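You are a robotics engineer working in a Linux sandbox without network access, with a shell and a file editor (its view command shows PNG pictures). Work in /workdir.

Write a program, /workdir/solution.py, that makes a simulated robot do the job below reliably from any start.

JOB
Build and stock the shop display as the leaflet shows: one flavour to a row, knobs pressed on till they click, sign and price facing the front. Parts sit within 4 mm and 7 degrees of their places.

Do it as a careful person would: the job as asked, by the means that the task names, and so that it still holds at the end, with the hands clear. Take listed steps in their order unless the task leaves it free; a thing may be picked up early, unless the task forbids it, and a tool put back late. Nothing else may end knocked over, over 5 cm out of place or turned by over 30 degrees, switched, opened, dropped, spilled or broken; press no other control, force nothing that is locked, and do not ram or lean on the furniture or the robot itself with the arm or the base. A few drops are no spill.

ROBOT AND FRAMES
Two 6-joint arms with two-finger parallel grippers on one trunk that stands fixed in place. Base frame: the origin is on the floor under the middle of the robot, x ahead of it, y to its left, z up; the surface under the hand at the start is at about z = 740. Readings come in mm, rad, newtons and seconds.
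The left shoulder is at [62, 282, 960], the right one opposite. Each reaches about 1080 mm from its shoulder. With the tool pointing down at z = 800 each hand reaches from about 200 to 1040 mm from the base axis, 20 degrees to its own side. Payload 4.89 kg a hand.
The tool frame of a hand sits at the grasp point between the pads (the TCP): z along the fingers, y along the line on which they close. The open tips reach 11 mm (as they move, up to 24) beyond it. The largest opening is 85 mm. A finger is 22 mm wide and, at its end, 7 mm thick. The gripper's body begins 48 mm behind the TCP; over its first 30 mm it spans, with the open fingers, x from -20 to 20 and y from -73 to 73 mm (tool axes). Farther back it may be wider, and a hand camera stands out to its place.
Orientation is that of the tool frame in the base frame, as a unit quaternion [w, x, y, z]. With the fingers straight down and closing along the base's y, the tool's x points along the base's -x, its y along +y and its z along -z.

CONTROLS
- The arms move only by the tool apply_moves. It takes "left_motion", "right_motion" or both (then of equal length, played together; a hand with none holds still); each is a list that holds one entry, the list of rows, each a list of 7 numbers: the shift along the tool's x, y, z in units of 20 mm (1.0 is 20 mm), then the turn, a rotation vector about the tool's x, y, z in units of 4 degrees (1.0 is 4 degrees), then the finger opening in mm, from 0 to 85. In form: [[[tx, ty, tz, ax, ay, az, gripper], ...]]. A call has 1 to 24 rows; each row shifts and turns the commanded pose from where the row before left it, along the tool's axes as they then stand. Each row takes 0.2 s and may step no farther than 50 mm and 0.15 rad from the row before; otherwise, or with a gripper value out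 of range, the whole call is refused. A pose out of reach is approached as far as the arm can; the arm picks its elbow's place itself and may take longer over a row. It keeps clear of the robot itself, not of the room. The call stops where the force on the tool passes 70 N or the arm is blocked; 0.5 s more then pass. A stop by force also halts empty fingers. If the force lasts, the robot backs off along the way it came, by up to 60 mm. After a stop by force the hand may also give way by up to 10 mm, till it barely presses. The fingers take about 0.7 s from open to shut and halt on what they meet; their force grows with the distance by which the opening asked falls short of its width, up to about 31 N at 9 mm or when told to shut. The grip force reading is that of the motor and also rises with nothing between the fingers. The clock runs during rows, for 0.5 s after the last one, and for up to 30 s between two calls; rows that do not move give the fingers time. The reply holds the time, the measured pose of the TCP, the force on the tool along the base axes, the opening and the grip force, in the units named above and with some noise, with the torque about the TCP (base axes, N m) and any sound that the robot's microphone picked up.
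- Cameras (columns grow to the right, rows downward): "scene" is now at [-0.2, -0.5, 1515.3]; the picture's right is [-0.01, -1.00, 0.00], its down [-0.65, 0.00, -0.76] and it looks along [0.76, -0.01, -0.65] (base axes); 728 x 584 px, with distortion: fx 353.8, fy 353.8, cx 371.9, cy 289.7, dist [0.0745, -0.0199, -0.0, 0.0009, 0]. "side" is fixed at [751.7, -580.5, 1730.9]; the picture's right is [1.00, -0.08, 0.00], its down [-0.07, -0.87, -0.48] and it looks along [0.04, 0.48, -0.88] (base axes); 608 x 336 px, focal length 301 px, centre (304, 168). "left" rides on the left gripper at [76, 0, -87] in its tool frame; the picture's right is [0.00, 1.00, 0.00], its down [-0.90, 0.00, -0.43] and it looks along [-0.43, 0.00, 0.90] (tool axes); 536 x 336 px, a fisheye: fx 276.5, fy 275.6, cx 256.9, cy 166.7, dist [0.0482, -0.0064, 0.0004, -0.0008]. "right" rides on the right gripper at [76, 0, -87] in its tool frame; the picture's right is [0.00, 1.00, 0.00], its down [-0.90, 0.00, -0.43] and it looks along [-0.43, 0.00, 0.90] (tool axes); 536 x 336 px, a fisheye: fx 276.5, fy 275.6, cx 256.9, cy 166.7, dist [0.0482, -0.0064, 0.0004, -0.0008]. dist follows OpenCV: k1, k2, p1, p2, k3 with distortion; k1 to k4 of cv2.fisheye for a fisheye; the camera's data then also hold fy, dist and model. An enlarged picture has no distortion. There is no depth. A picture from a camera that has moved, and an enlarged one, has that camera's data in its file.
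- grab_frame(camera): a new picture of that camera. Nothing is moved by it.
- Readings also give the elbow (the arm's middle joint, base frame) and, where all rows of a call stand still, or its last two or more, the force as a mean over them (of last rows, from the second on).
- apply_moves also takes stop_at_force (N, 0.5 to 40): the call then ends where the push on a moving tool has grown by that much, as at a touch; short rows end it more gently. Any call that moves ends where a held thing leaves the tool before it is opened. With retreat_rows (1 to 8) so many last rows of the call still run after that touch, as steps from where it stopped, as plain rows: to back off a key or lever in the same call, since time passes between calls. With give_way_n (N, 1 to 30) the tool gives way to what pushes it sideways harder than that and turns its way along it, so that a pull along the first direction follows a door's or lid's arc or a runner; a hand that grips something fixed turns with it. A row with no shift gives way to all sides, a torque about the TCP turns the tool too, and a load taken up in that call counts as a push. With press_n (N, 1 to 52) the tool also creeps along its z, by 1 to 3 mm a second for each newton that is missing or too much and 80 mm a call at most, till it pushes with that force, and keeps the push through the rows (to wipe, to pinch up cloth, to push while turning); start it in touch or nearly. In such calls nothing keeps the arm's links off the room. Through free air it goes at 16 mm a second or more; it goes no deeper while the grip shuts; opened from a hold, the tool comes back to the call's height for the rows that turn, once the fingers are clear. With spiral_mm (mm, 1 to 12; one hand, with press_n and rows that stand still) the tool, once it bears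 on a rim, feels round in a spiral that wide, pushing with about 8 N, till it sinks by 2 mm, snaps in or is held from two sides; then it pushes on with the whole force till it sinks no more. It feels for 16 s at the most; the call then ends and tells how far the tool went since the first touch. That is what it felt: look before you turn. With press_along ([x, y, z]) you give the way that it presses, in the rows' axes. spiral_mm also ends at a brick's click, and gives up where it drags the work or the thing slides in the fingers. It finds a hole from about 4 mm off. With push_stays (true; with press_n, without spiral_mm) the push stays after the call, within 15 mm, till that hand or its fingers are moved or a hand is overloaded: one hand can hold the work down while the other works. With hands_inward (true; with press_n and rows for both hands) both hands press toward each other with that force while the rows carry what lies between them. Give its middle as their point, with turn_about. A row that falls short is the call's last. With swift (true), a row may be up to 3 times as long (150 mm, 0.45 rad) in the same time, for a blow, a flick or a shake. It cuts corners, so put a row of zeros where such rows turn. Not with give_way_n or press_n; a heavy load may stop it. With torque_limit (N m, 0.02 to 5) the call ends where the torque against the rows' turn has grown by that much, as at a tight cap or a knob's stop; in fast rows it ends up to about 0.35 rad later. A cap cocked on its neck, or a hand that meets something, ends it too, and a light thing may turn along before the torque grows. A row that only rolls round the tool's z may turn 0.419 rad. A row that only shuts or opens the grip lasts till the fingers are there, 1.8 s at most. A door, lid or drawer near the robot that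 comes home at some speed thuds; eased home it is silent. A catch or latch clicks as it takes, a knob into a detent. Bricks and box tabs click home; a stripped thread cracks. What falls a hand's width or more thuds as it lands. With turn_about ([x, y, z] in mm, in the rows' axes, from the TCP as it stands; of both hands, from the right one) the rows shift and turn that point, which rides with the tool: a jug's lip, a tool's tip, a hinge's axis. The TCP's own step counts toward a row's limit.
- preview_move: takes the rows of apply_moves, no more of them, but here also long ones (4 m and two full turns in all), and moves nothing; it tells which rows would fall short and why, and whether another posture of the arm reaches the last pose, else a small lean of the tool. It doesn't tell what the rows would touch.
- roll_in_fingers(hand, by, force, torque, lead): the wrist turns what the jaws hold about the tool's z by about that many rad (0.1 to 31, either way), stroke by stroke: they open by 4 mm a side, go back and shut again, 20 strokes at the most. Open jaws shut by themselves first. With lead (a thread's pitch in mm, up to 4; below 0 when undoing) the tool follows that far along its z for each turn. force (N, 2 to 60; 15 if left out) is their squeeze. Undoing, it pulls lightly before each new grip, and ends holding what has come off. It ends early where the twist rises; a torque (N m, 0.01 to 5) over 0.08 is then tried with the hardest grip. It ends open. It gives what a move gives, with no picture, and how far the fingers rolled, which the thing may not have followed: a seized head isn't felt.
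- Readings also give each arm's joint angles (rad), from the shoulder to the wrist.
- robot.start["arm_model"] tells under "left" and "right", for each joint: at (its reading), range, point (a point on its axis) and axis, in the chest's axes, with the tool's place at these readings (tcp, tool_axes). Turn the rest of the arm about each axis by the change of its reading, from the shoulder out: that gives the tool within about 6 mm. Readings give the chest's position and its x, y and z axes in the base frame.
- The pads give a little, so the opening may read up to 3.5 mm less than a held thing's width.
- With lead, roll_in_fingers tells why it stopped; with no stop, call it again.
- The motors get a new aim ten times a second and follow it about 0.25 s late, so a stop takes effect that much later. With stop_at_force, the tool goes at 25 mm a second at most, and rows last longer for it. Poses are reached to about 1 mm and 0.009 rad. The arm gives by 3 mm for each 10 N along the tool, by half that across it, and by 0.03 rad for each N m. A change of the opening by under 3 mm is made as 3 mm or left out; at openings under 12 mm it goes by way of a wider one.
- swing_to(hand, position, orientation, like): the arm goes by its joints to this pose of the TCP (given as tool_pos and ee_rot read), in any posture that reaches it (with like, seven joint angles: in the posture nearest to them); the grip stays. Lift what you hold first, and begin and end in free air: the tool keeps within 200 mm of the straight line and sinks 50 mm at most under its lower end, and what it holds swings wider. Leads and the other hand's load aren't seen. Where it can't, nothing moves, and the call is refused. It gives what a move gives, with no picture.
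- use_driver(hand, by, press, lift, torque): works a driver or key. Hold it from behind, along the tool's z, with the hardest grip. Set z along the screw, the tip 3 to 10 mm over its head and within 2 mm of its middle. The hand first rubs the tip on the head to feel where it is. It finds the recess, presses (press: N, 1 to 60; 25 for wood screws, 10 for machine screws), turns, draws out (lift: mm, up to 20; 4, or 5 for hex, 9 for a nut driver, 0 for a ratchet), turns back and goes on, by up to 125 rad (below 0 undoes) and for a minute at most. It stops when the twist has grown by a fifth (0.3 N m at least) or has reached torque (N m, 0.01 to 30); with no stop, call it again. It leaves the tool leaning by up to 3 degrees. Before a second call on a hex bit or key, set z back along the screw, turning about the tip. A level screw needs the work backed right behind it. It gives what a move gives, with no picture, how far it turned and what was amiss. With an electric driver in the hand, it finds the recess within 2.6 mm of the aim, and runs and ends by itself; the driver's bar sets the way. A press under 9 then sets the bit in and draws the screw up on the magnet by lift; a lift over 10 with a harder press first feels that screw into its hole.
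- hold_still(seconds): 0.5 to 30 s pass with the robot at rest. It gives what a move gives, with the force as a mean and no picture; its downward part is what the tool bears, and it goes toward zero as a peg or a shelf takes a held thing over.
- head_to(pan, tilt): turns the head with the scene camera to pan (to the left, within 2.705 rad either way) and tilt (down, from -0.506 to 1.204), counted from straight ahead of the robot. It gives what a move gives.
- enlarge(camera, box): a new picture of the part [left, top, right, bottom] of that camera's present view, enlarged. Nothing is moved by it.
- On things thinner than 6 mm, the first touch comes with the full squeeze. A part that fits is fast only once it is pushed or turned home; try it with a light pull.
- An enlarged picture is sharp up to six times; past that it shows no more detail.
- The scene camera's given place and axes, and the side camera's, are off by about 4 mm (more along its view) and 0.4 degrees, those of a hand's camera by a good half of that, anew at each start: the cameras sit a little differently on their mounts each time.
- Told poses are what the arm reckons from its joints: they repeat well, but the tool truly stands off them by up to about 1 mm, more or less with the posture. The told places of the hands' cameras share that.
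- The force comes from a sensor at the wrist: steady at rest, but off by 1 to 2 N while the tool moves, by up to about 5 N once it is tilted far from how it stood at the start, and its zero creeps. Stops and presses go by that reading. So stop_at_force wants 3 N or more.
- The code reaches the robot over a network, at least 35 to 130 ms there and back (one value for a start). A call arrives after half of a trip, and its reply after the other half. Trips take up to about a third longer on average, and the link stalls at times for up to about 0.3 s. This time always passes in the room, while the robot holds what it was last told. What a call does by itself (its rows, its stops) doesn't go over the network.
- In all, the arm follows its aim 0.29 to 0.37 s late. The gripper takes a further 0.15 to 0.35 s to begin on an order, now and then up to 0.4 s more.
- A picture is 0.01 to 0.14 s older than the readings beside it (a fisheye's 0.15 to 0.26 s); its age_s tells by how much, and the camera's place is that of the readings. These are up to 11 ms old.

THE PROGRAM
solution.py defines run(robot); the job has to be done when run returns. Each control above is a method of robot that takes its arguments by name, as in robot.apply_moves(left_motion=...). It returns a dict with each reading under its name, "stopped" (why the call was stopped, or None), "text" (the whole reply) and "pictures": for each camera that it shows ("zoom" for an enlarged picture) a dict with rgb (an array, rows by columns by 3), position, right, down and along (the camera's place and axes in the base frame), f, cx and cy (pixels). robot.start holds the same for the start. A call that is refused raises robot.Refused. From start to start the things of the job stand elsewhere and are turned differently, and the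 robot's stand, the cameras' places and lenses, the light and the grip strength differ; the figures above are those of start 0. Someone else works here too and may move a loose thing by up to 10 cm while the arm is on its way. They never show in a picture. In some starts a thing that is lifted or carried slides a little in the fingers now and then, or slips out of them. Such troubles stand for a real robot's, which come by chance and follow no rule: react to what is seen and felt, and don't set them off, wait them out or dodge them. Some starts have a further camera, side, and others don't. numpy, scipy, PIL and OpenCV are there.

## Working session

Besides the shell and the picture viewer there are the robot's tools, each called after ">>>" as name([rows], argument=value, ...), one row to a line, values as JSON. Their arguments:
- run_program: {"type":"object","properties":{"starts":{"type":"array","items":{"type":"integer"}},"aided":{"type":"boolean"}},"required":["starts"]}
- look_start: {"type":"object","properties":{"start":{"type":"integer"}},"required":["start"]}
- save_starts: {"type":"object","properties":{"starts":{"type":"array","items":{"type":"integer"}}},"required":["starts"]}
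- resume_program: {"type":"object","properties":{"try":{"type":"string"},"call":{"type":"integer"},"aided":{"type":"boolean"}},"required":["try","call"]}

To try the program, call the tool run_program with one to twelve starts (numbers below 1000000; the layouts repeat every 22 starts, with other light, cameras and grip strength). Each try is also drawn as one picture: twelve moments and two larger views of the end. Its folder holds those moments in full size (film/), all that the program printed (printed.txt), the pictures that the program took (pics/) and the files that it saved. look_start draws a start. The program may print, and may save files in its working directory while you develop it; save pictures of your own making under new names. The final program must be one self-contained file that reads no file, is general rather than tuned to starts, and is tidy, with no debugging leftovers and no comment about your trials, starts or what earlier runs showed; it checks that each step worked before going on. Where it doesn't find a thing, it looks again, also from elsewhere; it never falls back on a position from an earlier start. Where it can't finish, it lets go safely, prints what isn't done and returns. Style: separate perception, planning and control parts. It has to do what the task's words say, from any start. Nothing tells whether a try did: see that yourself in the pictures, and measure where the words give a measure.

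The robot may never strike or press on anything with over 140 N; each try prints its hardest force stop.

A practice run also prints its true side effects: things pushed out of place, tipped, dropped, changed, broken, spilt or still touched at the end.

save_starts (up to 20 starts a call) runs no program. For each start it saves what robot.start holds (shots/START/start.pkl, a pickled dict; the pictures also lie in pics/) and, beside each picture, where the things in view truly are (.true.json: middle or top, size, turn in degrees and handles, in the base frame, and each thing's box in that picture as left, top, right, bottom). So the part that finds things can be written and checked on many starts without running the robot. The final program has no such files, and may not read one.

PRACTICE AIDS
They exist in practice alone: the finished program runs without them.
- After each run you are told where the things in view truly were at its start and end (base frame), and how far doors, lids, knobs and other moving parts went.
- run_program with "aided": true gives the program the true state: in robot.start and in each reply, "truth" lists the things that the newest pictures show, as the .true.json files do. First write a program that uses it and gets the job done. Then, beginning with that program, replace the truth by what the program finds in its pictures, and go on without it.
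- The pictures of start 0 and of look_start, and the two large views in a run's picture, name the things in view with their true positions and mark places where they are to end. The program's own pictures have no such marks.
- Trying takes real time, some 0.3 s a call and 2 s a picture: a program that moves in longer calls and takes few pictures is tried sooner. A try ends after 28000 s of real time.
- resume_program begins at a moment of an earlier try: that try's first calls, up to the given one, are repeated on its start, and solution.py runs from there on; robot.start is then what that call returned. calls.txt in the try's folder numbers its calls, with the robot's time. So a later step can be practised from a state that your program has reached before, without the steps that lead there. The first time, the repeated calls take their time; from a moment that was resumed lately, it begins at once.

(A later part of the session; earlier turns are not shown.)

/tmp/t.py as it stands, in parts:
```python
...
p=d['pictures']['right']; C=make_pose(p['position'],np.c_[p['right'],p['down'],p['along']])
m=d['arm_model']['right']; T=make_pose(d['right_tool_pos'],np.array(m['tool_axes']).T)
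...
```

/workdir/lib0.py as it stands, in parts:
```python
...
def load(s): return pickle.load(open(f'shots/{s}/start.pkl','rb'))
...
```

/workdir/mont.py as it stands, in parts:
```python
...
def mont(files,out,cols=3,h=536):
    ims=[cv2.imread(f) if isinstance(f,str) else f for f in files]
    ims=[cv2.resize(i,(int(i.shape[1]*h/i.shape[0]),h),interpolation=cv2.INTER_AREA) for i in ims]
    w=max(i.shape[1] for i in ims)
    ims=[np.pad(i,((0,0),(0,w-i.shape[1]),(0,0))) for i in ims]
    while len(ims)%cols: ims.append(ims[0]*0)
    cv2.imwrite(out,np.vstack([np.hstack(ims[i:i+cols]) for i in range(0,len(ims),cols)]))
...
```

>>> run_program(starts=[0,1,2,3,4,5,6,7,8,9,10], aided=true)

```text
start 0: the program ran to its end; ended at 45 s after 27 calls; force stops 0; side effects: none; picture: runs/009_start0/film.png
truly, at the start (base frame, mm): display base middle [860.0, -65.0, 756.0], turned -93.0 degrees; short post middle [609.0, -262.0, 764.0], turned -99.0 degrees; short post middle [1018.0, -171.0, 764.0], turned -148.0 degrees; display shelf middle [680.0, -355.0, 746.0], turned -89.0 degrees; tall post middle [869.0, -440.0, 781.0], turned 147.0 degrees; tall post middle [891.0, -366.0, 781.0], turned -108.0 degrees; display shelf middle [776.0, -361.0, 746.0], turned -86.0 degrees; header sign middle [947.0, -375.0, 797.0], turned -92.0 degrees; price block middle [669.0, -16.0, 756.0], turned 70.0 degrees; spiral cracker tub middle [888.0, 437.0, 766.0], turned 31.0 degrees; spiral cracker tub middle [613.0, 275.0, 766.0], turned 61.0 degrees; spiral cracker tub middle [831.0, 184.0, 766.0], turned 97.0 degrees; macaroni tub middle [792.0, 319.0, 766.0], turned -37.0 degrees; macaroni tub middle [713.0, 450.0, 766.0], turned 62.0 degrees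; macaroni tub middle [970.0, 218.0, 766.0], turned -119.0 degrees; cheese stick tub middle [959.0, 129.0, 766.0], turned 70.0 degrees
truly, at the end (base frame, mm): display base middle [860.0, -65.0, 756.0], turned -93.0 degrees; short post middle [609.0, -262.0, 764.0], turned -99.0 degrees; short post middle [1018.0, -171.0, 764.0], turned -148.0 degrees; display shelf middle [680.0, -355.0, 746.0], turned -89.0 degrees; tall post middle [869.0, -440.0, 781.0], turned 147.0 degrees; tall post middle [891.0, -366.0, 781.0], turned -108.0 degrees; display shelf middle [776.0, -361.0, 746.0], turned -86.0 degrees; header sign middle [947.0, -375.0, 797.0], turned -92.0 degrees; price block middle [669.0, -16.0, 756.0], turned 70.0 degrees; spiral cracker tub middle [888.0, 437.0, 766.0], turned 31.0 degrees; spiral cracker tub middle [613.0, 275.0, 766.0], turned 61.0 degrees; spiral cracker tub middle [831.0, 184.0, 766.0], turned 97.0 degrees; macaroni tub middle [792.0, 319.0, 766.0], turned -37.0 degrees; macaroni tub middle [713.0, 450.0, 766.0], turned 62.0 degrees; macaroni tub middle [970.0, 218.0, 766.0], turned -119.0 degrees; cheese stick tub middle [959.0, 129.0, 766.0], turned 70.0 degrees

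start 1: the program ran to its end; ended at 44 s after 27 calls; force stops 0; side effects: none; picture: runs/009_start1/film.png
truly, at the start (base frame, mm): display base middle [825.0, -140.0, 756.0], turned -91.0 degrees; short post middle [1036.0, -349.0, 764.0], turned 151.0 degrees; short post middle [766.0, -686.0, 764.0], turned 56.0 degrees; display shelf middle [660.0, -562.0, 746.0], turned -87.0 degrees; tall post middle [840.0, -367.0, 781.0], turned 38.0 degrees; tall post middle [834.0, -427.0, 781.0], turned -142.0 degrees; display shelf middle [760.0, -461.0, 746.0], turned -87.0 degrees; header sign middle [956.0, -445.0, 797.0], turned -79.0 degrees; price block middle [628.0, 192.0, 756.0], turned 91.0 degrees; spiral cracker tub middle [956.0, 346.0, 766.0], turned 104.0 degrees; spiral cracker tub middle [714.0, 245.0, 766.0], turned -111.0 degrees; spiral cracker tub middle [900.0, 210.0, 766.0], turned 159.0 degrees; macaroni tub middle [995.0, -3.0, 766.0], turned 92.0 degrees; macaroni tub middle [737.0, 63.0, 766.0], turned -27.0 degrees; macaroni tub middle [657.0, -104.0, 766.0], turned -53.0 degrees; cheese stick tub middle [994.0, 257.0, 766.0], turned 72.0 degrees
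truly, at the end (base frame, mm): display base middle [825.0, -140.0, 756.0], turned -91.0 degrees; short post middle [1036.0, -349.0, 764.0], turned 151.0 degrees; short post middle [766.0, -686.0, 764.0], turned 56.0 degrees; display shelf middle [660.0, -562.0, 746.0], turned -87.0 degrees; tall post middle [840.0, -367.0, 781.0], turned 38.0 degrees; tall post middle [834.0, -427.0, 781.0], turned -142.0 degrees; display shelf middle [760.0, -461.0, 746.0], turned -87.0 degrees; header sign middle [956.0, -445.0, 797.0], turned -79.0 degrees; price block middle [628.0, 192.0, 756.0], turned 91.0 degrees; spiral cracker tub middle [956.0, 346.0, 766.0], turned 104.0 degrees; spiral cracker tub middle [714.0, 245.0, 766.0], turned -111.0 degrees; spiral cracker tub middle [900.0, 210.0, 766.0], turned 159.0 degrees; macaroni tub middle [995.0, -3.0, 766.0], turned 92.0 degrees; macaroni tub middle [737.0, 63.0, 766.0], turned -27.0 degrees; macaroni tub middle [657.0, -104.0, 766.0], turned -53.0 degrees; cheese stick tub middle [994.0, 257.0, 766.0], turned 72.0 degrees

start 2: the program ran to its end; ended at 43 s after 27 calls; force stops 0; side effects: none; picture: runs/009_start2/film.png
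truly, at the start (base frame, mm): display base middle [840.0, -150.0, 756.0], turned -90.0 degrees; short post middle [832.0, -339.0, 764.0], turned -147.0 degrees; short post middle [1085.0, -369.0, 764.0], turned -118.0 degrees; display shelf middle [679.0, -480.0, 746.0], turned -91.0 degrees; tall post middle [882.0, -396.0, 781.0], turned -79.0 degrees; tall post middle [600.0, -411.0, 781.0], turned 80.0 degrees; display shelf middle [817.0, -586.0, 746.0], turned -113.0 degrees; header sign middle [950.0, -461.0, 797.0], turned -84.0 degrees; price block middle [678.0, -134.0, 756.0], turned -85.0 degrees; spiral cracker tub middle [933.0, 58.0, 766.0], turned -47.0 degrees; spiral cracker tub middle [940.0, 150.0, 766.0], turned -56.0 degrees; spiral cracker tub middle [668.0, -34.0, 766.0], turned 158.0 degrees; macaroni tub middle [794.0, 239.0, 766.0], turned 89.0 degrees; macaroni tub middle [701.0, 357.0, 766.0], turned 77.0 degrees; macaroni tub middle [901.0, 284.0, 766.0], turned 45.0 degrees; cheese stick tub middle [672.0, 78.0, 766.0], turned 164.0 degrees
truly, at the end (base frame, mm): display base middle [840.0, -150.0, 756.0], turned -90.0 degrees; short post middle [832.0, -339.0, 764.0], turned -147.0 degrees; short post middle [1085.0, -369.0, 764.0], turned -118.0 degrees; display shelf middle [679.0, -480.0, 746.0], turned -91.0 degrees; tall post middle [882.0, -396.0, 781.0], turned -79.0 degrees; tall post middle [600.0, -411.0, 781.0], turned 80.0 degrees; display shelf middle [817.0, -586.0, 746.0], turned -113.0 degrees; header sign middle [950.0, -461.0, 797.0], turned -84.0 degrees; price block middle [678.0, -134.0, 756.0], turned -85.0 degrees; spiral cracker tub middle [933.0, 58.0, 766.0], turned -47.0 degrees; spiral cracker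 tub middle [940.0, 150.0, 766.0], turned -56.0 degrees; spiral cracker tub middle [668.0, -34.0, 766.0], turned 158.0 degrees; macaroni tub middle [794.0, 239.0, 766.0], turned 89.0 degrees; macaroni tub middle [701.0, 357.0, 766.0], turned 77.0 degrees; macaroni tub middle [901.0, 284.0, 766.0], turned 45.0 degrees; cheese stick tub middle [672.0, 78.0, 766.0], turned 164.0 degrees

start 3: the program ran to its end; ended at 44 s after 27 calls; force stops 0; side effects: none; picture: runs/009_start3/film.png
truly, at the start (base frame, mm): display base middle [865.0, -125.0, 756.0], turned 1.0 degrees; short post middle [913.0, -344.0, 764.0], turned -27.0 degrees; short post middle [815.0, -667.0, 764.0], turned -49.0 degrees; display shelf middle [670.0, -530.0, 746.0], turned -97.0 degrees; tall post middle [852.0, -392.0, 781.0], turned 100.0 degrees; tall post middle [914.0, -535.0, 781.0], turned 58.0 degrees; display shelf middle [775.0, -455.0, 746.0], turned -91.0 degrees; header sign middle [985.0, -492.0, 797.0], turned -95.0 degrees; price block middle [663.0, -81.0, 756.0], turned -160.0 degrees; spiral cracker tub middle [735.0, 155.0, 766.0], turned 15.0 degrees; spiral cracker tub middle [920.0, 171.0, 766.0], turned -92.0 degrees; spiral cracker tub middle [746.0, 266.0, 766.0], turned 102.0 degrees; macaroni tub middle [975.0, 353.0, 766.0], turned -16.0 degrees; macaroni tub middle [1020.0, 230.0, 766.0], turned 24.0 degrees; macaroni tub middle [755.0, 52.0, 766.0], turned -39.0 degrees; cheese stick tub middle [930.0, 59.0, 766.0], turned -59.0 degrees
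truly, at the end (base frame, mm): display base middle [865.0, -125.0, 756.0], turned 1.0 degrees; short post middle [913.0, -344.0, 764.0], turned -27.0 degrees; short post middle [815.0, -667.0, 764.0], turned -49.0 degrees; display shelf middle [670.0, -530.0, 746.0], turned -97.0 degrees; tall post middle [852.0, -392.0, 781.0], turned 100.0 degrees; tall post middle [914.0, -535.0, 781.0], turned 58.0 degrees; display shelf middle [775.0, -455.0, 746.0], turned -91.0 degrees; header sign middle [985.0, -492.0, 797.0], turned -95.0 degrees; price block middle [663.0, -81.0, 756.0], turned -160.0 degrees; spiral cracker tub middle [735.0, 155.0, 766.0], turned 15.0 degrees; spiral cracker tub middle [920.0, 171.0, 766.0], turned -92.0 degrees; spiral cracker tub middle [746.0, 266.0, 766.0], turned 102.0 degrees; macaroni tub middle [975.0, 353.0, 766.0], turned -16.0 degrees; macaroni tub middle [1020.0, 230.0, 766.0], turned 24.0 degrees; macaroni tub middle [755.0, 52.0, 766.0], turned -39.0 degrees; cheese stick tub middle [930.0, 59.0, 766.0], turned -59.0 degrees

start 4: the program ran to its end; ended at 44 s after 27 calls; force stops 0; side effects: none; picture: runs/009_start4/film.png
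truly, at the start (base frame, mm): display base middle [851.0, -55.0, 756.0], turned -90.0 degrees; short post middle [642.0, -58.0, 764.0], turned 66.0 degrees; short post middle [1048.0, -385.0, 764.0], turned -154.0 degrees; display shelf middle [665.0, -363.0, 746.0], turned -94.0 degrees; tall post middle [919.0, -260.0, 781.0], turned -59.0 degrees; tall post middle [870.0, -382.0, 781.0], turned 120.0 degrees; display shelf middle [787.0, -350.0, 746.0], turned -90.0 degrees; header sign middle [967.0, -376.0, 797.0], turned -89.0 degrees; price block middle [621.0, 114.0, 756.0], turned -116.0 degrees; spiral cracker tub middle [876.0, 310.0, 766.0], turned 169.0 degrees; spiral cracker tub middle [720.0, 307.0, 766.0], turned -5.0 degrees; spiral cracker tub middle [802.0, 168.0, 766.0], turned -114.0 degrees; macaroni tub middle [693.0, 91.0, 766.0], turned 176.0 degrees; macaroni tub middle [973.0, 345.0, 766.0], turned -43.0 degrees; macaroni tub middle [718.0, 202.0, 766.0], turned -117.0 degrees; cheese stick tub middle [919.0, 227.0, 766.0], turned 134.0 degrees
truly, at the end (base frame, mm): display base middle [851.0, -55.0, 756.0], turned -90.0 degrees; short post middle [642.0, -58.0, 764.0], turned 66.0 degrees; short post middle [1048.0, -385.0, 764.0], turned -154.0 degrees; display shelf middle [665.0, -363.0, 746.0], turned -94.0 degrees; tall post middle [919.0, -260.0, 781.0], turned -59.0 degrees; tall post middle [870.0, -382.0, 781.0], turned 120.0 degrees; display shelf middle [787.0, -350.0, 746.0], turned -90.0 degrees; header sign middle [967.0, -376.0, 797.0], turned -89.0 degrees; price block middle [621.0, 114.0, 756.0], turned -116.0 degrees; spiral cracker tub middle [876.0, 310.0, 766.0], turned 169.0 degrees; spiral cracker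 tub middle [720.0, 307.0, 766.0], turned -5.0 degrees; spiral cracker tub middle [802.0, 168.0, 766.0], turned -114.0 degrees; macaroni tub middle [693.0, 91.0, 766.0], turned 176.0 degrees; macaroni tub middle [973.0, 345.0, 766.0], turned -43.0 degrees; macaroni tub middle [718.0, 202.0, 766.0], turned -117.0 degrees; cheese stick tub middle [919.0, 227.0, 766.0], turned 134.0 degrees

start 5: the program ran to its end; ended at 44 s after 27 calls; force stops 0; side effects: none; picture: runs/009_start5/film.png
truly, at the start (base frame, mm): display base middle [877.0, -135.0, 756.0], turned -94.0 degrees; short post middle [626.0, -331.0, 764.0], turned -163.0 degrees; short post middle [871.0, -377.0, 764.0], turned -157.0 degrees; display shelf middle [687.0, -489.0, 746.0], turned -90.0 degrees; tall post middle [870.0, -451.0, 781.0], turned -164.0 degrees; tall post middle [785.0, -695.0, 781.0], turned 10.0 degrees; display shelf middle [771.0, -461.0, 746.0], turned -91.0 degrees; header sign middle [1037.0, -457.0, 797.0], turned -85.0 degrees; price block middle [659.0, -158.0, 756.0], turned -168.0 degrees; spiral cracker tub middle [973.0, 117.0, 766.0], turned 38.0 degrees; spiral cracker tub middle [657.0, 366.0, 766.0], turned -127.0 degrees; spiral cracker tub middle [819.0, 65.0, 766.0], turned -127.0 degrees; macaroni tub middle [855.0, 217.0, 766.0], turned 75.0 degrees; macaroni tub middle [683.0, 133.0, 766.0], turned -58.0 degrees; macaroni tub middle [664.0, 257.0, 766.0], turned 134.0 degrees; cheese stick tub middle [708.0, 19.0, 766.0], turned -88.0 degrees
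truly, at the end (base frame, mm): display base middle [877.0, -135.0, 756.0], turned -94.0 degrees; short post middle [626.0, -331.0, 764.0], turned -163.0 degrees; short post middle [871.0, -377.0, 764.0], turned -157.0 degrees; display shelf middle [687.0, -489.0, 746.0], turned -90.0 degrees; tall post middle [870.0, -451.0, 781.0], turned -164.0 degrees; tall post middle [785.0, -695.0, 781.0], turned 10.0 degrees; display shelf middle [771.0, -461.0, 746.0], turned -91.0 degrees; header sign middle [1037.0, -457.0, 797.0], turned -85.0 degrees; price block middle [659.0, -158.0, 756.0], turned -168.0 degrees; spiral cracker tub middle [973.0, 117.0, 766.0], turned 38.0 degrees; spiral cracker tub middle [657.0, 366.0, 766.0], turned -127.0 degrees; spiral cracker tub middle [819.0, 65.0, 766.0], turned -127.0 degrees; macaroni tub middle [855.0, 217.0, 766.0], turned 75.0 degrees; macaroni tub middle [683.0, 133.0, 766.0], turned -58.0 degrees; macaroni tub middle [664.0, 257.0, 766.0], turned 134.0 degrees; cheese stick tub middle [708.0, 19.0, 766.0], turned -88.0 degrees

start 6: the program ran to its end; ended at 45 s after 27 calls; force stops 0; side effects: none; picture: runs/009_start6/film.png
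truly, at the start (base frame, mm): display base middle [870.0, -9.0, 756.0], turned -85.0 degrees; short post middle [1075.0, -279.0, 764.0], turned 17.0 degrees; short post middle [669.0, -270.0, 764.0], turned 137.0 degrees; display shelf middle [731.0, -327.0, 746.0], turned -90.0 degrees; tall post middle [930.0, -471.0, 781.0], turned -114.0 degrees; tall post middle [961.0, -327.0, 781.0], turned 178.0 degrees; display shelf middle [847.0, -313.0, 746.0], turned -95.0 degrees; header sign middle [1006.0, -356.0, 797.0], turned -89.0 degrees; price block middle [689.0, 135.0, 756.0], turned 72.0 degrees; spiral cracker tub middle [808.0, 206.0, 766.0], turned -164.0 degrees; spiral cracker tub middle [714.0, 440.0, 766.0], turned -55.0 degrees; spiral cracker tub middle [1066.0, 352.0, 766.0], turned 81.0 degrees; macaroni tub middle [966.0, 362.0, 766.0], turned -30.0 degrees; macaroni tub middle [869.0, 406.0, 766.0], turned 57.0 degrees; macaroni tub middle [719.0, 269.0, 766.0], turned 129.0 degrees; cheese stick tub middle [929.0, 229.0, 766.0], turned 170.0 degrees
truly, at the end (base frame, mm): display base middle [870.0, -9.0, 756.0], turned -85.0 degrees; short post middle [1075.0, -279.0, 764.0], turned 17.0 degrees; short post middle [669.0, -270.0, 764.0], turned 137.0 degrees; display shelf middle [731.0, -327.0, 746.0], turned -90.0 degrees; tall post middle [930.0, -471.0, 781.0], turned -114.0 degrees; tall post middle [961.0, -327.0, 781.0], turned 178.0 degrees; display shelf middle [847.0, -313.0, 746.0], turned -95.0 degrees; header sign middle [1006.0, -356.0, 797.0], turned -89.0 degrees; price block middle [689.0, 135.0, 756.0], turned 72.0 degrees; spiral cracker tub middle [808.0, 206.0, 766.0], turned -164.0 degrees; spiral cracker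 tub middle [714.0, 440.0, 766.0], turned -55.0 degrees; spiral cracker tub middle [1066.0, 352.0, 766.0], turned 81.0 degrees; macaroni tub middle [966.0, 362.0, 766.0], turned -30.0 degrees; macaroni tub middle [869.0, 406.0, 766.0], turned 57.0 degrees; macaroni tub middle [719.0, 269.0, 766.0], turned 129.0 degrees; cheese stick tub middle [929.0, 229.0, 766.0], turned 170.0 degrees

start 7: the program ran to its end; ended at 44 s after 27 calls; force stops 0; side effects: none; picture: runs/009_start7/film.png
truly, at the start (base frame, mm): display base middle [840.0, -150.0, 756.0], turned -90.0 degrees; short post middle [886.0, -572.0, 764.0], turned -87.0 degrees; short post middle [804.0, -374.0, 764.0], turned 63.0 degrees; display shelf middle [658.0, -495.0, 746.0], turned -85.0 degrees; tall post middle [1021.0, -359.0, 781.0], turned -50.0 degrees; tall post middle [1107.0, -414.0, 781.0], turned -19.0 degrees; display shelf middle [807.0, -565.0, 746.0], turned -92.0 degrees; header sign middle [948.0, -485.0, 797.0], turned -94.0 degrees; price block middle [671.0, -125.0, 756.0], turned 120.0 degrees; spiral cracker tub middle [855.0, 139.0, 766.0], turned -40.0 degrees; spiral cracker tub middle [674.0, -20.0, 766.0], turned -78.0 degrees; spiral cracker tub middle [944.0, 68.0, 766.0], turned -82.0 degrees; macaroni tub middle [894.0, 261.0, 766.0], turned -100.0 degrees; macaroni tub middle [660.0, 125.0, 766.0], turned 25.0 degrees; macaroni tub middle [734.0, 348.0, 766.0], turned 128.0 degrees; cheese stick tub middle [1052.0, 225.0, 766.0], turned 96.0 degrees
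truly, at the end (base frame, mm): display base middle [840.0, -150.0, 756.0], turned -90.0 degrees; short post middle [886.0, -572.0, 764.0], turned -87.0 degrees; short post middle [804.0, -374.0, 764.0], turned 63.0 degrees; display shelf middle [658.0, -495.0, 746.0], turned -85.0 degrees; tall post middle [1021.0, -359.0, 781.0], turned -50.0 degrees; tall post middle [1107.0, -414.0, 781.0], turned -19.0 degrees; display shelf middle [807.0, -565.0, 746.0], turned -92.0 degrees; header sign middle [948.0, -485.0, 797.0], turned -94.0 degrees; price block middle [671.0, -125.0, 756.0], turned 120.0 degrees; spiral cracker tub middle [855.0, 139.0, 766.0], turned -40.0 degrees; spiral cracker tub middle [674.0, -20.0, 766.0], turned -78.0 degrees; spiral cracker tub middle [944.0, 68.0, 766.0], turned -82.0 degrees; macaroni tub middle [894.0, 261.0, 766.0], turned -100.0 degrees; macaroni tub middle [660.0, 125.0, 766.0], turned 25.0 degrees; macaroni tub middle [734.0, 348.0, 766.0], turned 128.0 degrees; cheese stick tub middle [1052.0, 225.0, 766.0], turned 96.0 degrees

start 8: the program ran to its end; ended at 45 s after 27 calls; force stops 0; side effects: none; picture: runs/009_start8/film.png
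truly, at the start (base frame, mm): display base middle [881.0, -46.0, 756.0], turned -91.0 degrees; short post middle [673.0, 18.0, 764.0], turned 33.0 degrees; short post middle [837.0, -250.0, 764.0], turned -155.0 degrees; display shelf middle [670.0, -348.0, 746.0], turned -93.0 degrees; tall post middle [891.0, -501.0, 781.0], turned -13.0 degrees; tall post middle [917.0, -311.0, 781.0], turned 89.0 degrees; display shelf middle [767.0, -366.0, 746.0], turned -94.0 degrees; header sign middle [1029.0, -359.0, 797.0], turned -122.0 degrees; price block middle [717.0, 89.0, 756.0], turned -90.0 degrees; spiral cracker tub middle [1034.0, 332.0, 766.0], turned 10.0 degrees; spiral cracker tub middle [637.0, 319.0, 766.0], turned 97.0 degrees; spiral cracker tub middle [814.0, 216.0, 766.0], turned -97.0 degrees; macaroni tub middle [938.0, 244.0, 766.0], turned -174.0 degrees; macaroni tub middle [822.0, 465.0, 766.0], turned 42.0 degrees; macaroni tub middle [690.0, 199.0, 766.0], turned -134.0 degrees; cheese stick tub middle [902.0, 159.0, 766.0], turned -147.0 degrees
truly, at the end (base frame, mm): display base middle [881.0, -46.0, 756.0], turned -91.0 degrees; short post middle [673.0, 18.0, 764.0], turned 33.0 degrees; short post middle [837.0, -250.0, 764.0], turned -155.0 degrees; display shelf middle [670.0, -348.0, 746.0], turned -93.0 degrees; tall post middle [891.0, -501.0, 781.0], turned -13.0 degrees; tall post middle [917.0, -311.0, 781.0], turned 89.0 degrees; display shelf middle [767.0, -366.0, 746.0], turned -94.0 degrees; header sign middle [1029.0, -359.0, 797.0], turned -122.0 degrees; price block middle [717.0, 89.0, 756.0], turned -90.0 degrees; spiral cracker tub middle [1034.0, 332.0, 766.0], turned 10.0 degrees; spiral cracker tub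 middle [637.0, 319.0, 766.0], turned 97.0 degrees; spiral cracker tub middle [814.0, 216.0, 766.0], turned -97.0 degrees; macaroni tub middle [938.0, 244.0, 766.0], turned -174.0 degrees; macaroni tub middle [822.0, 465.0, 766.0], turned 42.0 degrees; macaroni tub middle [690.0, 199.0, 766.0], turned -134.0 degrees; cheese stick tub middle [902.0, 159.0, 766.0], turned -147.0 degrees

start 9: the program ran to its end; ended at 45 s after 27 calls; force stops 0; side effects: none; picture: runs/009_start9/film.png
truly, at the start (base frame, mm): display base middle [846.0, -97.0, 756.0], turned -86.0 degrees; short post middle [1000.0, -545.0, 764.0], turned -119.0 degrees; short post middle [858.0, -378.0, 764.0], turned 107.0 degrees; display shelf middle [672.0, -454.0, 746.0], turned -81.0 degrees; tall post middle [1043.0, -416.0, 781.0], turned -128.0 degrees; tall post middle [853.0, -298.0, 781.0], turned -77.0 degrees; display shelf middle [773.0, -416.0, 746.0], turned -93.0 degrees; header sign middle [929.0, -449.0, 797.0], turned -92.0 degrees; price block middle [663.0, -90.0, 756.0], turned -14.0 degrees; spiral cracker tub middle [1005.0, 164.0, 766.0], turned -178.0 degrees; spiral cracker tub middle [885.0, 208.0, 766.0], turned -139.0 degrees; spiral cracker tub middle [807.0, 121.0, 766.0], turned 20.0 degrees; macaroni tub middle [664.0, 378.0, 766.0], turned 100.0 degrees; macaroni tub middle [681.0, 198.0, 766.0], turned -79.0 degrees; macaroni tub middle [623.0, 102.0, 766.0], turned -113.0 degrees; cheese stick tub middle [797.0, 274.0, 766.0], turned 130.0 degrees
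truly, at the end (base frame, mm): display base middle [846.0, -97.0, 756.0], turned -86.0 degrees; short post middle [1000.0, -545.0, 764.0], turned -119.0 degrees; short post middle [858.0, -378.0, 764.0], turned 107.0 degrees; display shelf middle [672.0, -454.0, 746.0], turned -81.0 degrees; tall post middle [1043.0, -416.0, 781.0], turned -128.0 degrees; tall post middle [853.0, -298.0, 781.0], turned -77.0 degrees; display shelf middle [773.0, -416.0, 746.0], turned -93.0 degrees; header sign middle [929.0, -449.0, 797.0], turned -92.0 degrees; price block middle [663.0, -90.0, 756.0], turned -14.0 degrees; spiral cracker tub middle [1005.0, 164.0, 766.0], turned -178.0 degrees; spiral cracker tub middle [885.0, 208.0, 766.0], turned -139.0 degrees; spiral cracker tub middle [807.0, 121.0, 766.0], turned 20.0 degrees; macaroni tub middle [664.0, 378.0, 766.0], turned 100.0 degrees; macaroni tub middle [681.0, 198.0, 766.0], turned -79.0 degrees; macaroni tub middle [623.0, 102.0, 766.0], turned -113.0 degrees; cheese stick tub middle [797.0, 274.0, 766.0], turned 130.0 degrees

start 10: the program ran to its end; ended at 42 s after 27 calls; force stops 0; side effects: none; picture: runs/009_start10/film.png
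truly, at the start (base frame, mm): display base middle [823.0, -124.0, 756.0], turned -89.0 degrees; short post middle [1085.0, -361.0, 764.0], turned -101.0 degrees; short post middle [1066.0, -307.0, 764.0], turned -3.0 degrees; display shelf middle [677.0, -497.0, 746.0], turned -89.0 degrees; tall post middle [855.0, -678.0, 781.0], turned 89.0 degrees; tall post middle [991.0, -214.0, 781.0], turned -154.0 degrees; display shelf middle [868.0, -458.0, 746.0], turned -84.0 degrees; header sign middle [960.0, -437.0, 797.0], turned -90.0 degrees; price block middle [653.0, -43.0, 756.0], turned -156.0 degrees; spiral cracker tub middle [755.0, 384.0, 766.0], turned -32.0 degrees; spiral cracker tub middle [717.0, 261.0, 766.0], turned -99.0 degrees; spiral cracker tub middle [646.0, 155.0, 766.0], turned 117.0 degrees; macaroni tub middle [981.0, 181.0, 766.0], turned 145.0 degrees; macaroni tub middle [630.0, 266.0, 766.0], turned 164.0 degrees; macaroni tub middle [886.0, 182.0, 766.0], turned -124.0 degrees; cheese stick tub middle [910.0, 91.0, 766.0], turned -26.0 degrees
truly, at the end (base frame, mm): display base middle [823.0, -124.0, 756.0], turned -89.0 degrees; short post middle [1085.0, -361.0, 764.0], turned -101.0 degrees; short post middle [1066.0, -307.0, 764.0], turned -3.0 degrees; display shelf middle [677.0, -497.0, 746.0], turned -89.0 degrees; tall post middle [855.0, -678.0, 781.0], turned 89.0 degrees; tall post middle [991.0, -214.0, 781.0], turned -154.0 degrees; display shelf middle [868.0, -458.0, 746.0], turned -84.0 degrees; header sign middle [960.0, -437.0, 797.0], turned -90.0 degrees; price block middle [653.0, -43.0, 756.0], turned -156.0 degrees; spiral cracker tub middle [755.0, 384.0, 766.0], turned -32.0 degrees; spiral cracker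 tub middle [717.0, 261.0, 766.0], turned -99.0 degrees; spiral cracker tub middle [646.0, 155.0, 766.0], turned 117.0 degrees; macaroni tub middle [981.0, 181.0, 766.0], turned 145.0 degrees; macaroni tub middle [630.0, 266.0, 766.0], turned 164.0 degrees; macaroni tub middle [886.0, 182.0, 766.0], turned -124.0 degrees; cheese stick tub middle [910.0, 91.0, 766.0], turned -26.0 degrees
```

```bash
cd /workdir
cat >> lib0.py <<'E'
def views(s,run='009'):
    L=pickle.load(open(f'runs/{run}_start{s}/views.pkl','rb'))
    for v in L: v['pic']['rgb']=cv2.imdecode(v['pic']['rgb'],1)
    return L
def show(ims,cols=3,h=420):
    import mont; mont.mont([np.ascontiguousarray(i[...,::-1]) for i in ims],'/workdir/pics/m.png',cols,h)
E
python3 - <<'E'
from lib0 import *
V=views(10)
for v in V: print(v['cam'],v['tag'],v['box'],v['pic']['rgb'].shape,v['pic']['f'],v['pic']['cx'],v['pic']['cy'])
show([v['pic']['rgb'] for v in V[:3]]+[V[i]['pic']['rgb'] for i in (3,4,5,8,9,11)],3,420)
E
```

```text
scene tile [388, 181, 607, 329] (581, 728, 3) 1124.9 -54.9 408.5
scene tile [257, 189, 448, 345] (581, 728, 3) 1223.9 435.5 374.4
scene tile [58, 196, 296, 365] (581, 728, 3) 1058.5 971.7 319.8
left over [60, 0, 456, 300] (536, 536, 3) 275.2 265.6 295.4
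left over [60, 0, 456, 300] (536, 536, 3) 275.2 265.6 295.4
left base [136, 0, 403, 217] (536, 536, 3) 455.5 238.2 392.4
left base [88, 0, 404, 226] (536, 536, 3) 371.6 291.0 366.4
left base [116, 0, 440, 244] (536, 536, 3) 357.7 223.6 351.1
right over [60, 0, 456, 300] (536, 536, 3) 275.2 265.6 295.4
right over [60, 0, 456, 300] (536, 536, 3) 275.2 265.6 295.4
right base [89, 0, 411, 247] (536, 536, 3) 363.3 282.4 347.4
right base [107, 0, 422, 244] (536, 536, 3) 373.4 251.6 351.8
right base [108, 0, 375, 232] (536, 536, 3) 455.0 304.1 378.7
```

View /workdir/pics/m.png

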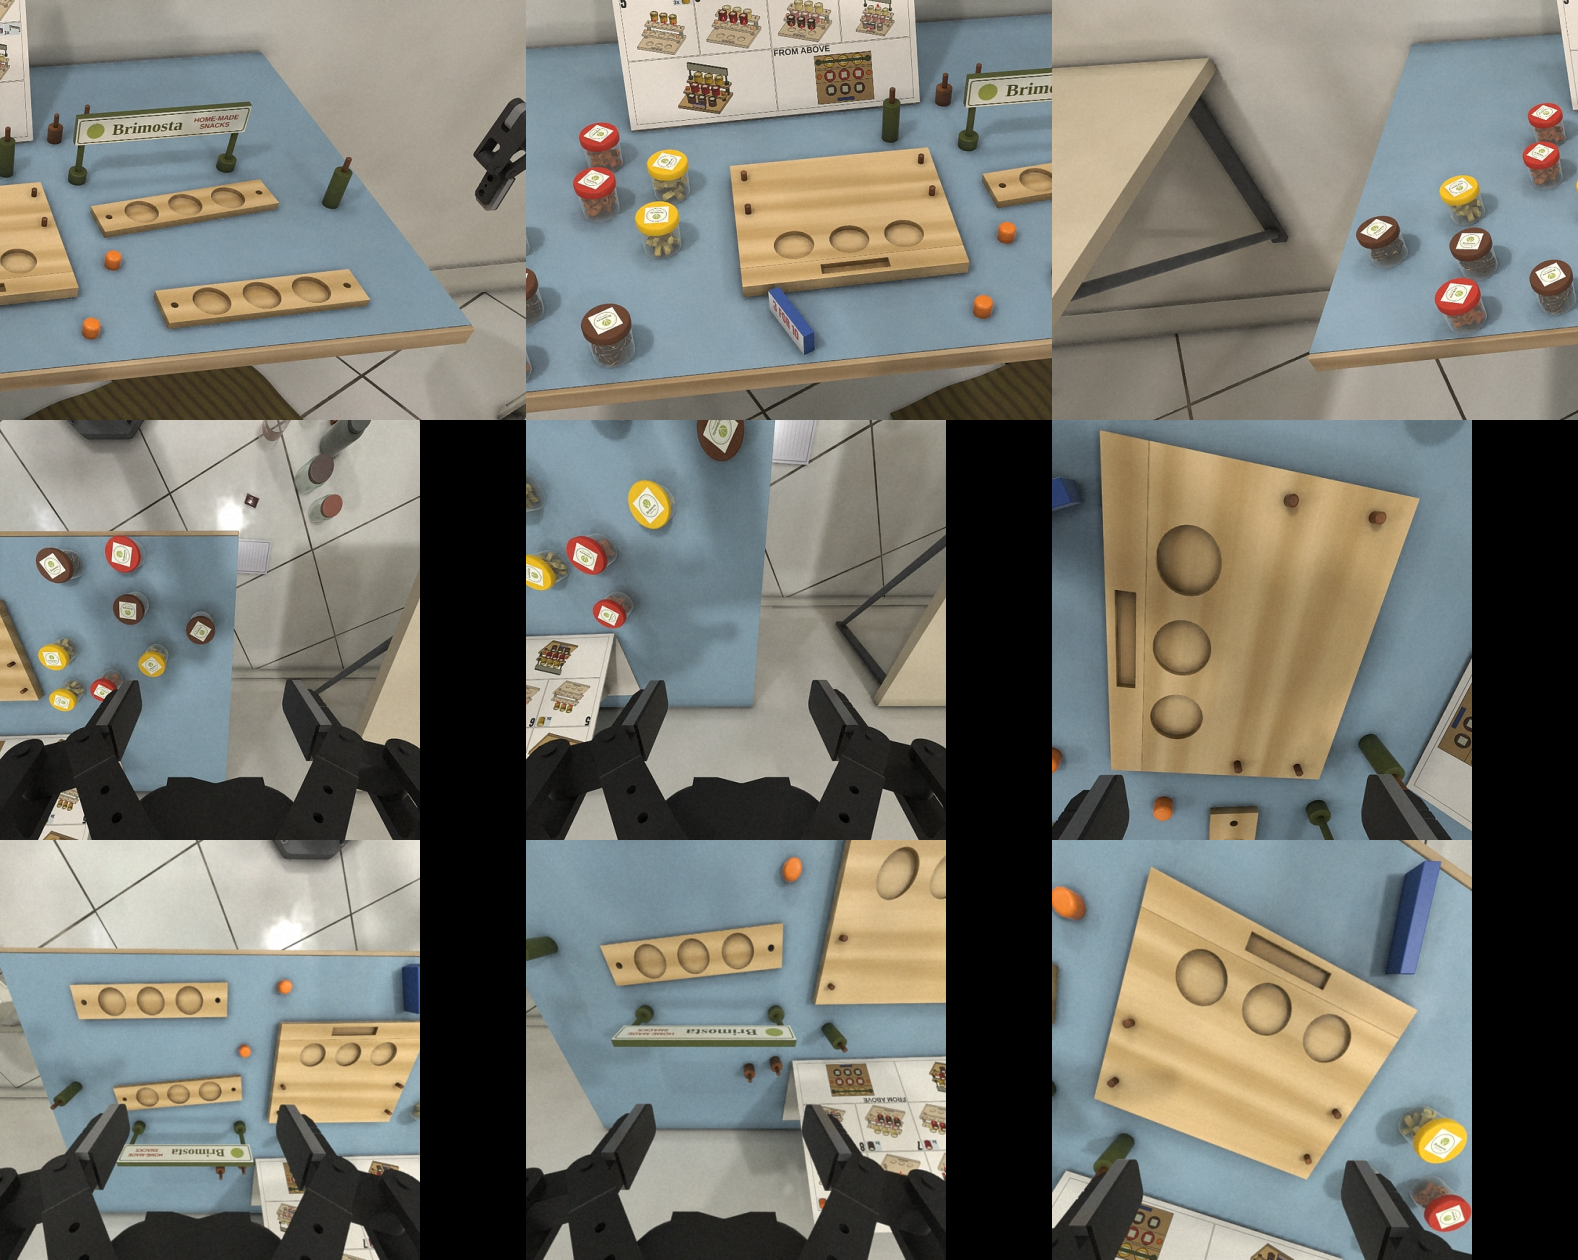

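```bash
cd /workdir; python3 - <<'E'
from lib0 import *
for s in range(11):
    V=views(s); out=[]
    for v in V:
        im=v['pic']['rgb'].astype(float)+4; r,g,b=np.moveaxis(im,-1,0)
        m=(b>1.15*r)&(g>1.08*r)&(b<1.35*g)&(g>45)
        c=np.median(im[m],0)
        out.append('%3d %2d %2d'%(c[1],-100*np.log(c[0]/c[1]),100*np.log(c[2]/c[1])))
    print(s,'|'.join(out))
V=views(10)
ims=[]
for s in (0,3,6,7,8,9): ims.append(views(s)[1]['pic']['rgb'])
show(ims,3,400)
E
```

```text
0 131 19  6|134 18  7|147 18  7|130 19  8|116 18  8|102 19  7|122 18  7|111 18  6|103 21  9|109 21  8|103 20  9|101 20  9| 99 21  8
1 135 13  3|142 12  3|150 12  2|141 13  3|155 13  3|132 12  2|128 13  3|140 12  2|133 16  5|148 16  5|142 15  4|145 14  5|133 14  5
2 150 17  3|152 16  4|160 16  4|152 17  4|134 17  4|134 17  5|142 16  4|141 16  5|139 20  6|128 19  6|140 19  6|125 19  7|138 19  6
3 167 16  8|174 16  7|192 16  8|205 15  6|180 15  6|158 16  6|170 15  6|175 15  6|169 14  9|146 15  8|139 13  8|153 14  9|149 14  8
4 139 16  5|143 16  4|151 15  5|147 15  5|136 15  5|127 14  5|134 15  6|112 13  5|129 18  7|122 18  7|122 18  7|128 18  6|120 18  8
5 127 20  9|131 20  8|139 19  8|141 16  6|128 16  6|126 17  6|120 17  6|111 16  6|134 15  4|139 15  4|133 14  3|135 14  4|127 14  3
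6 149 14  5|152 14  5|164 13  4|161 13  7|149 12  7|142 12  7|152 14  7|132 13  7|145 11  4|138 11  3|152 11  3|140 11  4|135 10  4
7 162 14  4|168 14  4|175 13  4|162 13  4|149 13  5|144 14  5|143 14  5|142 13  5|172 10  4|161 11  4|158 10  4|162 10  4|158 10  4
8 148 18  4|150 17  4|160 16  4|139 18  2|151 19  1|115 19  2|148 19  2|121 19  3|141 20  9|152 21  9|128 20  8|145 19  9|133 19  9
9 129 15  3|133 14  2|142 13  2|152 15  0|148 15  0|149 15  0|146 15  1|133 15  1|148 12  3|154 13  3|135 12  3|133 12  2|135 12  2
10 151 14  7|153 14  6|163 13  6|146 16  6|140 16  6|134 15  7|130 15  7|150 15  6|165 16  6|150 16  6|159 16  6|162 16  5|156 15  6
```

View /workdir/pics/m.png

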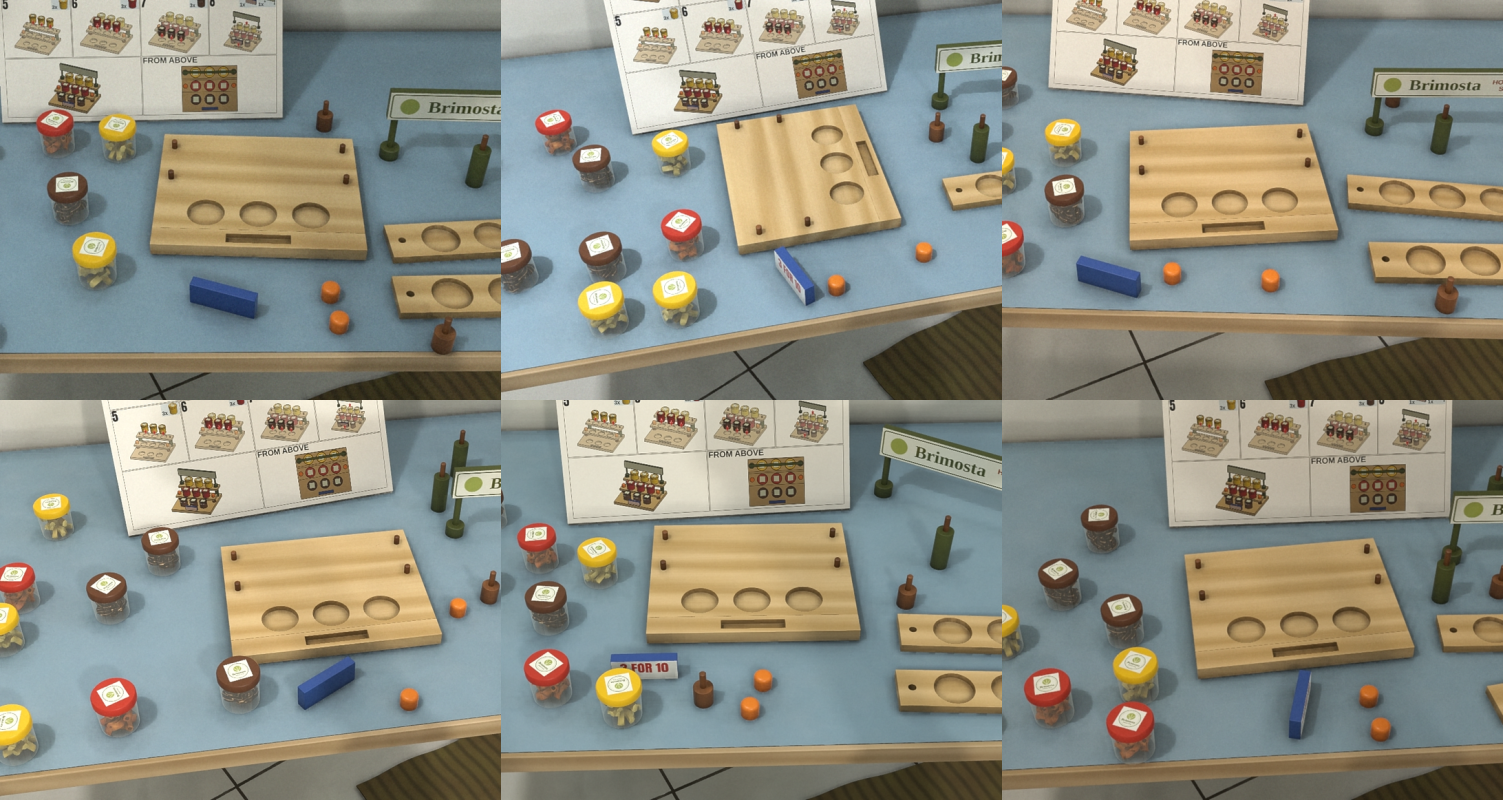

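```bash
cd /workdir; python3 - <<'E'
from lib0 import *
d=load(10); p=d['pictures']['scene']
K=np.array([[p['f'],0,p['cx']],[0,p['f'],p['cy']],[0,0,1]])
im=p['rgb'][130:270,250:430]; im=cv2.resize(im,None,fx=4,fy=4,interpolation=cv2.INTER_CUBIC)
V=views(10)
a=V[1]['pic']['rgb'].copy(); b=V[9]['pic']['rgb'].copy(); c=V[4]['pic']['rgb'].copy()
H=np.zeros((1140,1460,3),np.uint8); H[:560,:720]=im; H[:581,730:1458]=a; H[600:1136,:536]=b; H[600:1136,600:1136]=c
cv2.imwrite('pics/m.png',H[...,::-1])
E
```

```text
(no output)
```

View /workdir/pics/m.png

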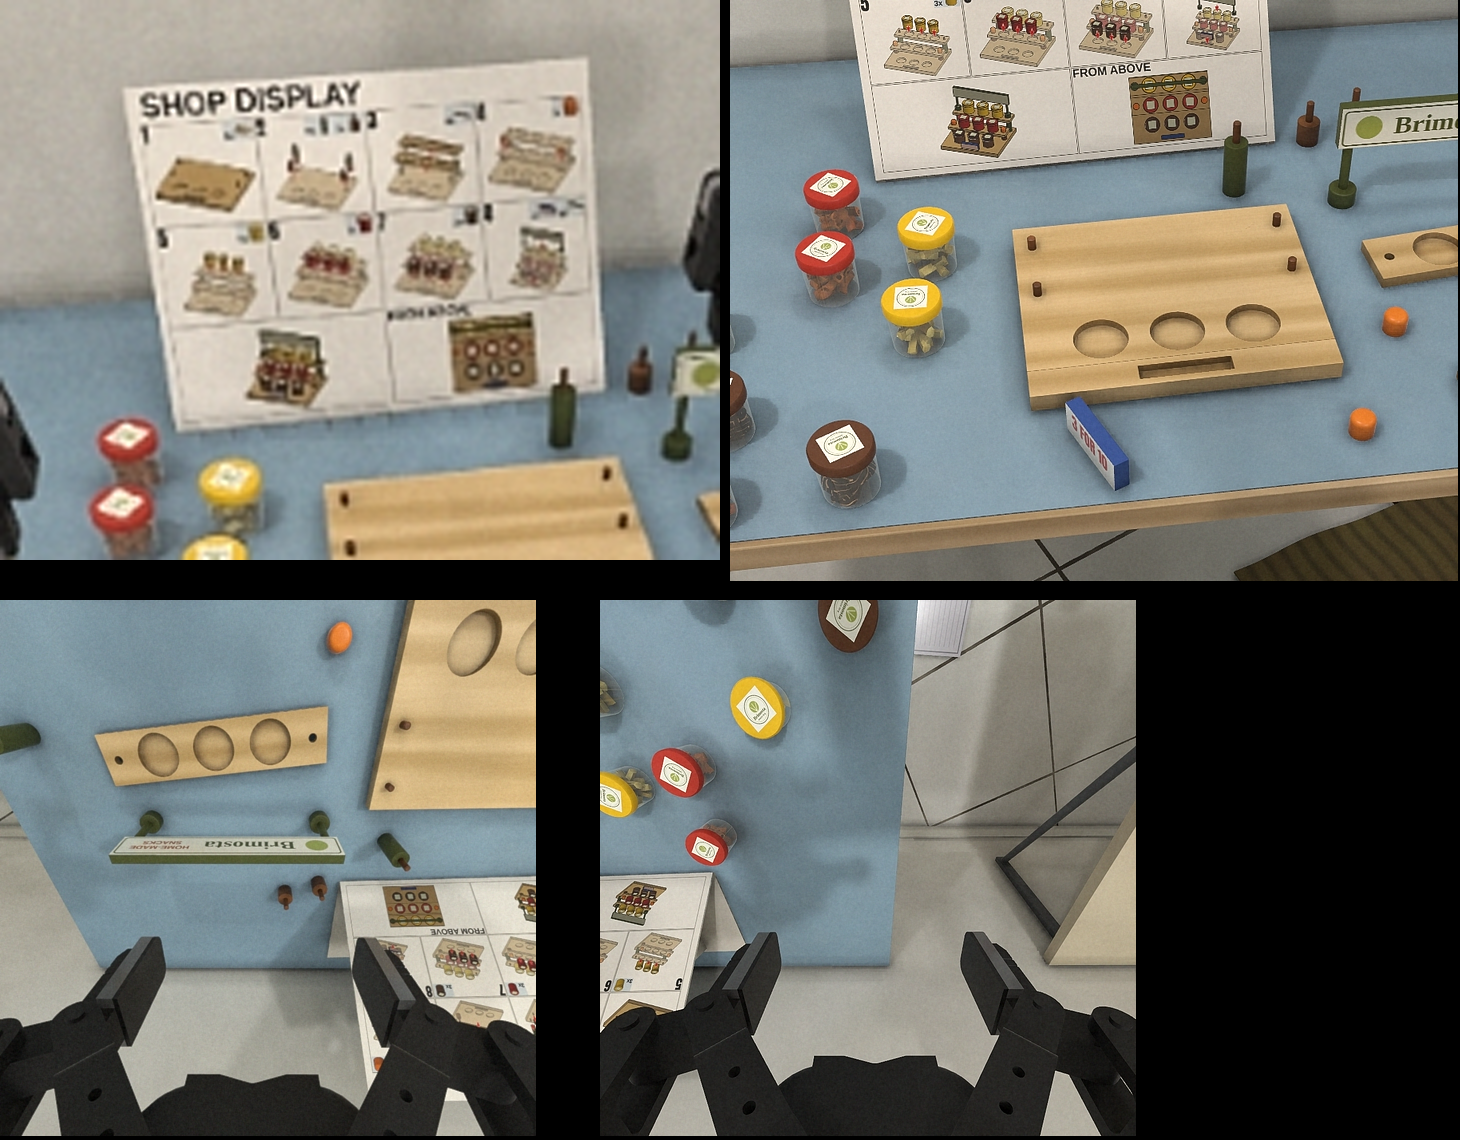

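```bash
cd /workdir; python3 - <<'E'
from lib0 import *
V=views(10)
def ray(p,u,v): return np.array(p['position']), np.array(p['along'])+np.array(p['right'])*(u-p['cx'])/p['f']+np.array(p['down'])*(v-p['cy'])/p['f']
def onz(p,u,v,z=740):
    o,r=ray(p,u,v); return o+r*(z-o[2])/r[2]
s=V[1]['pic']
print(onz(s,876-730,180),onz(s,1276-730,141))
print(onz(V[9]['pic'],341,882-600),onz(V[9]['pic'],327,957-600),onz(V[4]['pic'],712-600,873-600))
p=load(10)['pictures']['scene']; K=np.array([[p['f'],0,p['cx']],[0,p['f'],p['cy']],[0,0,1]])
def raw(u,v):
    x=cv2.undistortPoints(np.array([[[250+u/4-.375,130+v/4-.375]]],float),K,np.array(p['dist'],float))[0,0]
    return np.array(p['position']),np.array(p['along'])+np.array(p['right'])*x[0]+np.array(p['down'])*x[1]
for u,v in((176,431),(606,389)):
    o,r=raw(u,v); print(o+r*(740-o[2])/r[2])
for z in (1000,1020,1040,1060):
  q=[]
  for u,v in((122,87),(587,58)):
    o,r=raw(u,v); q.append(o+r*(z-o[2])/r[2])
  print(np.round(q),np.linalg.norm(q[0]-q[1]))
E
```

```text
[1056.01727403  156.22139372  740.        ] [1071.60831769 -268.4468448   740.        ]
[1068.42132321 -272.37953362  740.        ] [1257.92816986 -270.17428086  740.        ] [1052.03121269  150.65969486  740.        ]
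[1057.13324943  157.96444819  740.        ]
[1073.6057665  -267.71778372  740.        ]
[[1218.  165. 1000.]
 [1231. -262. 1000.]] 427.03116639419676
[[1170.  158. 1020.]
 [1182. -252. 1020.]] 410.19239800325846
[[1122.  151. 1040.]
 [1133. -242. 1040.]] 393.3536296123201
[[1073.  144. 1060.]
 [1085. -232. 1060.]] 376.5148612213818
```

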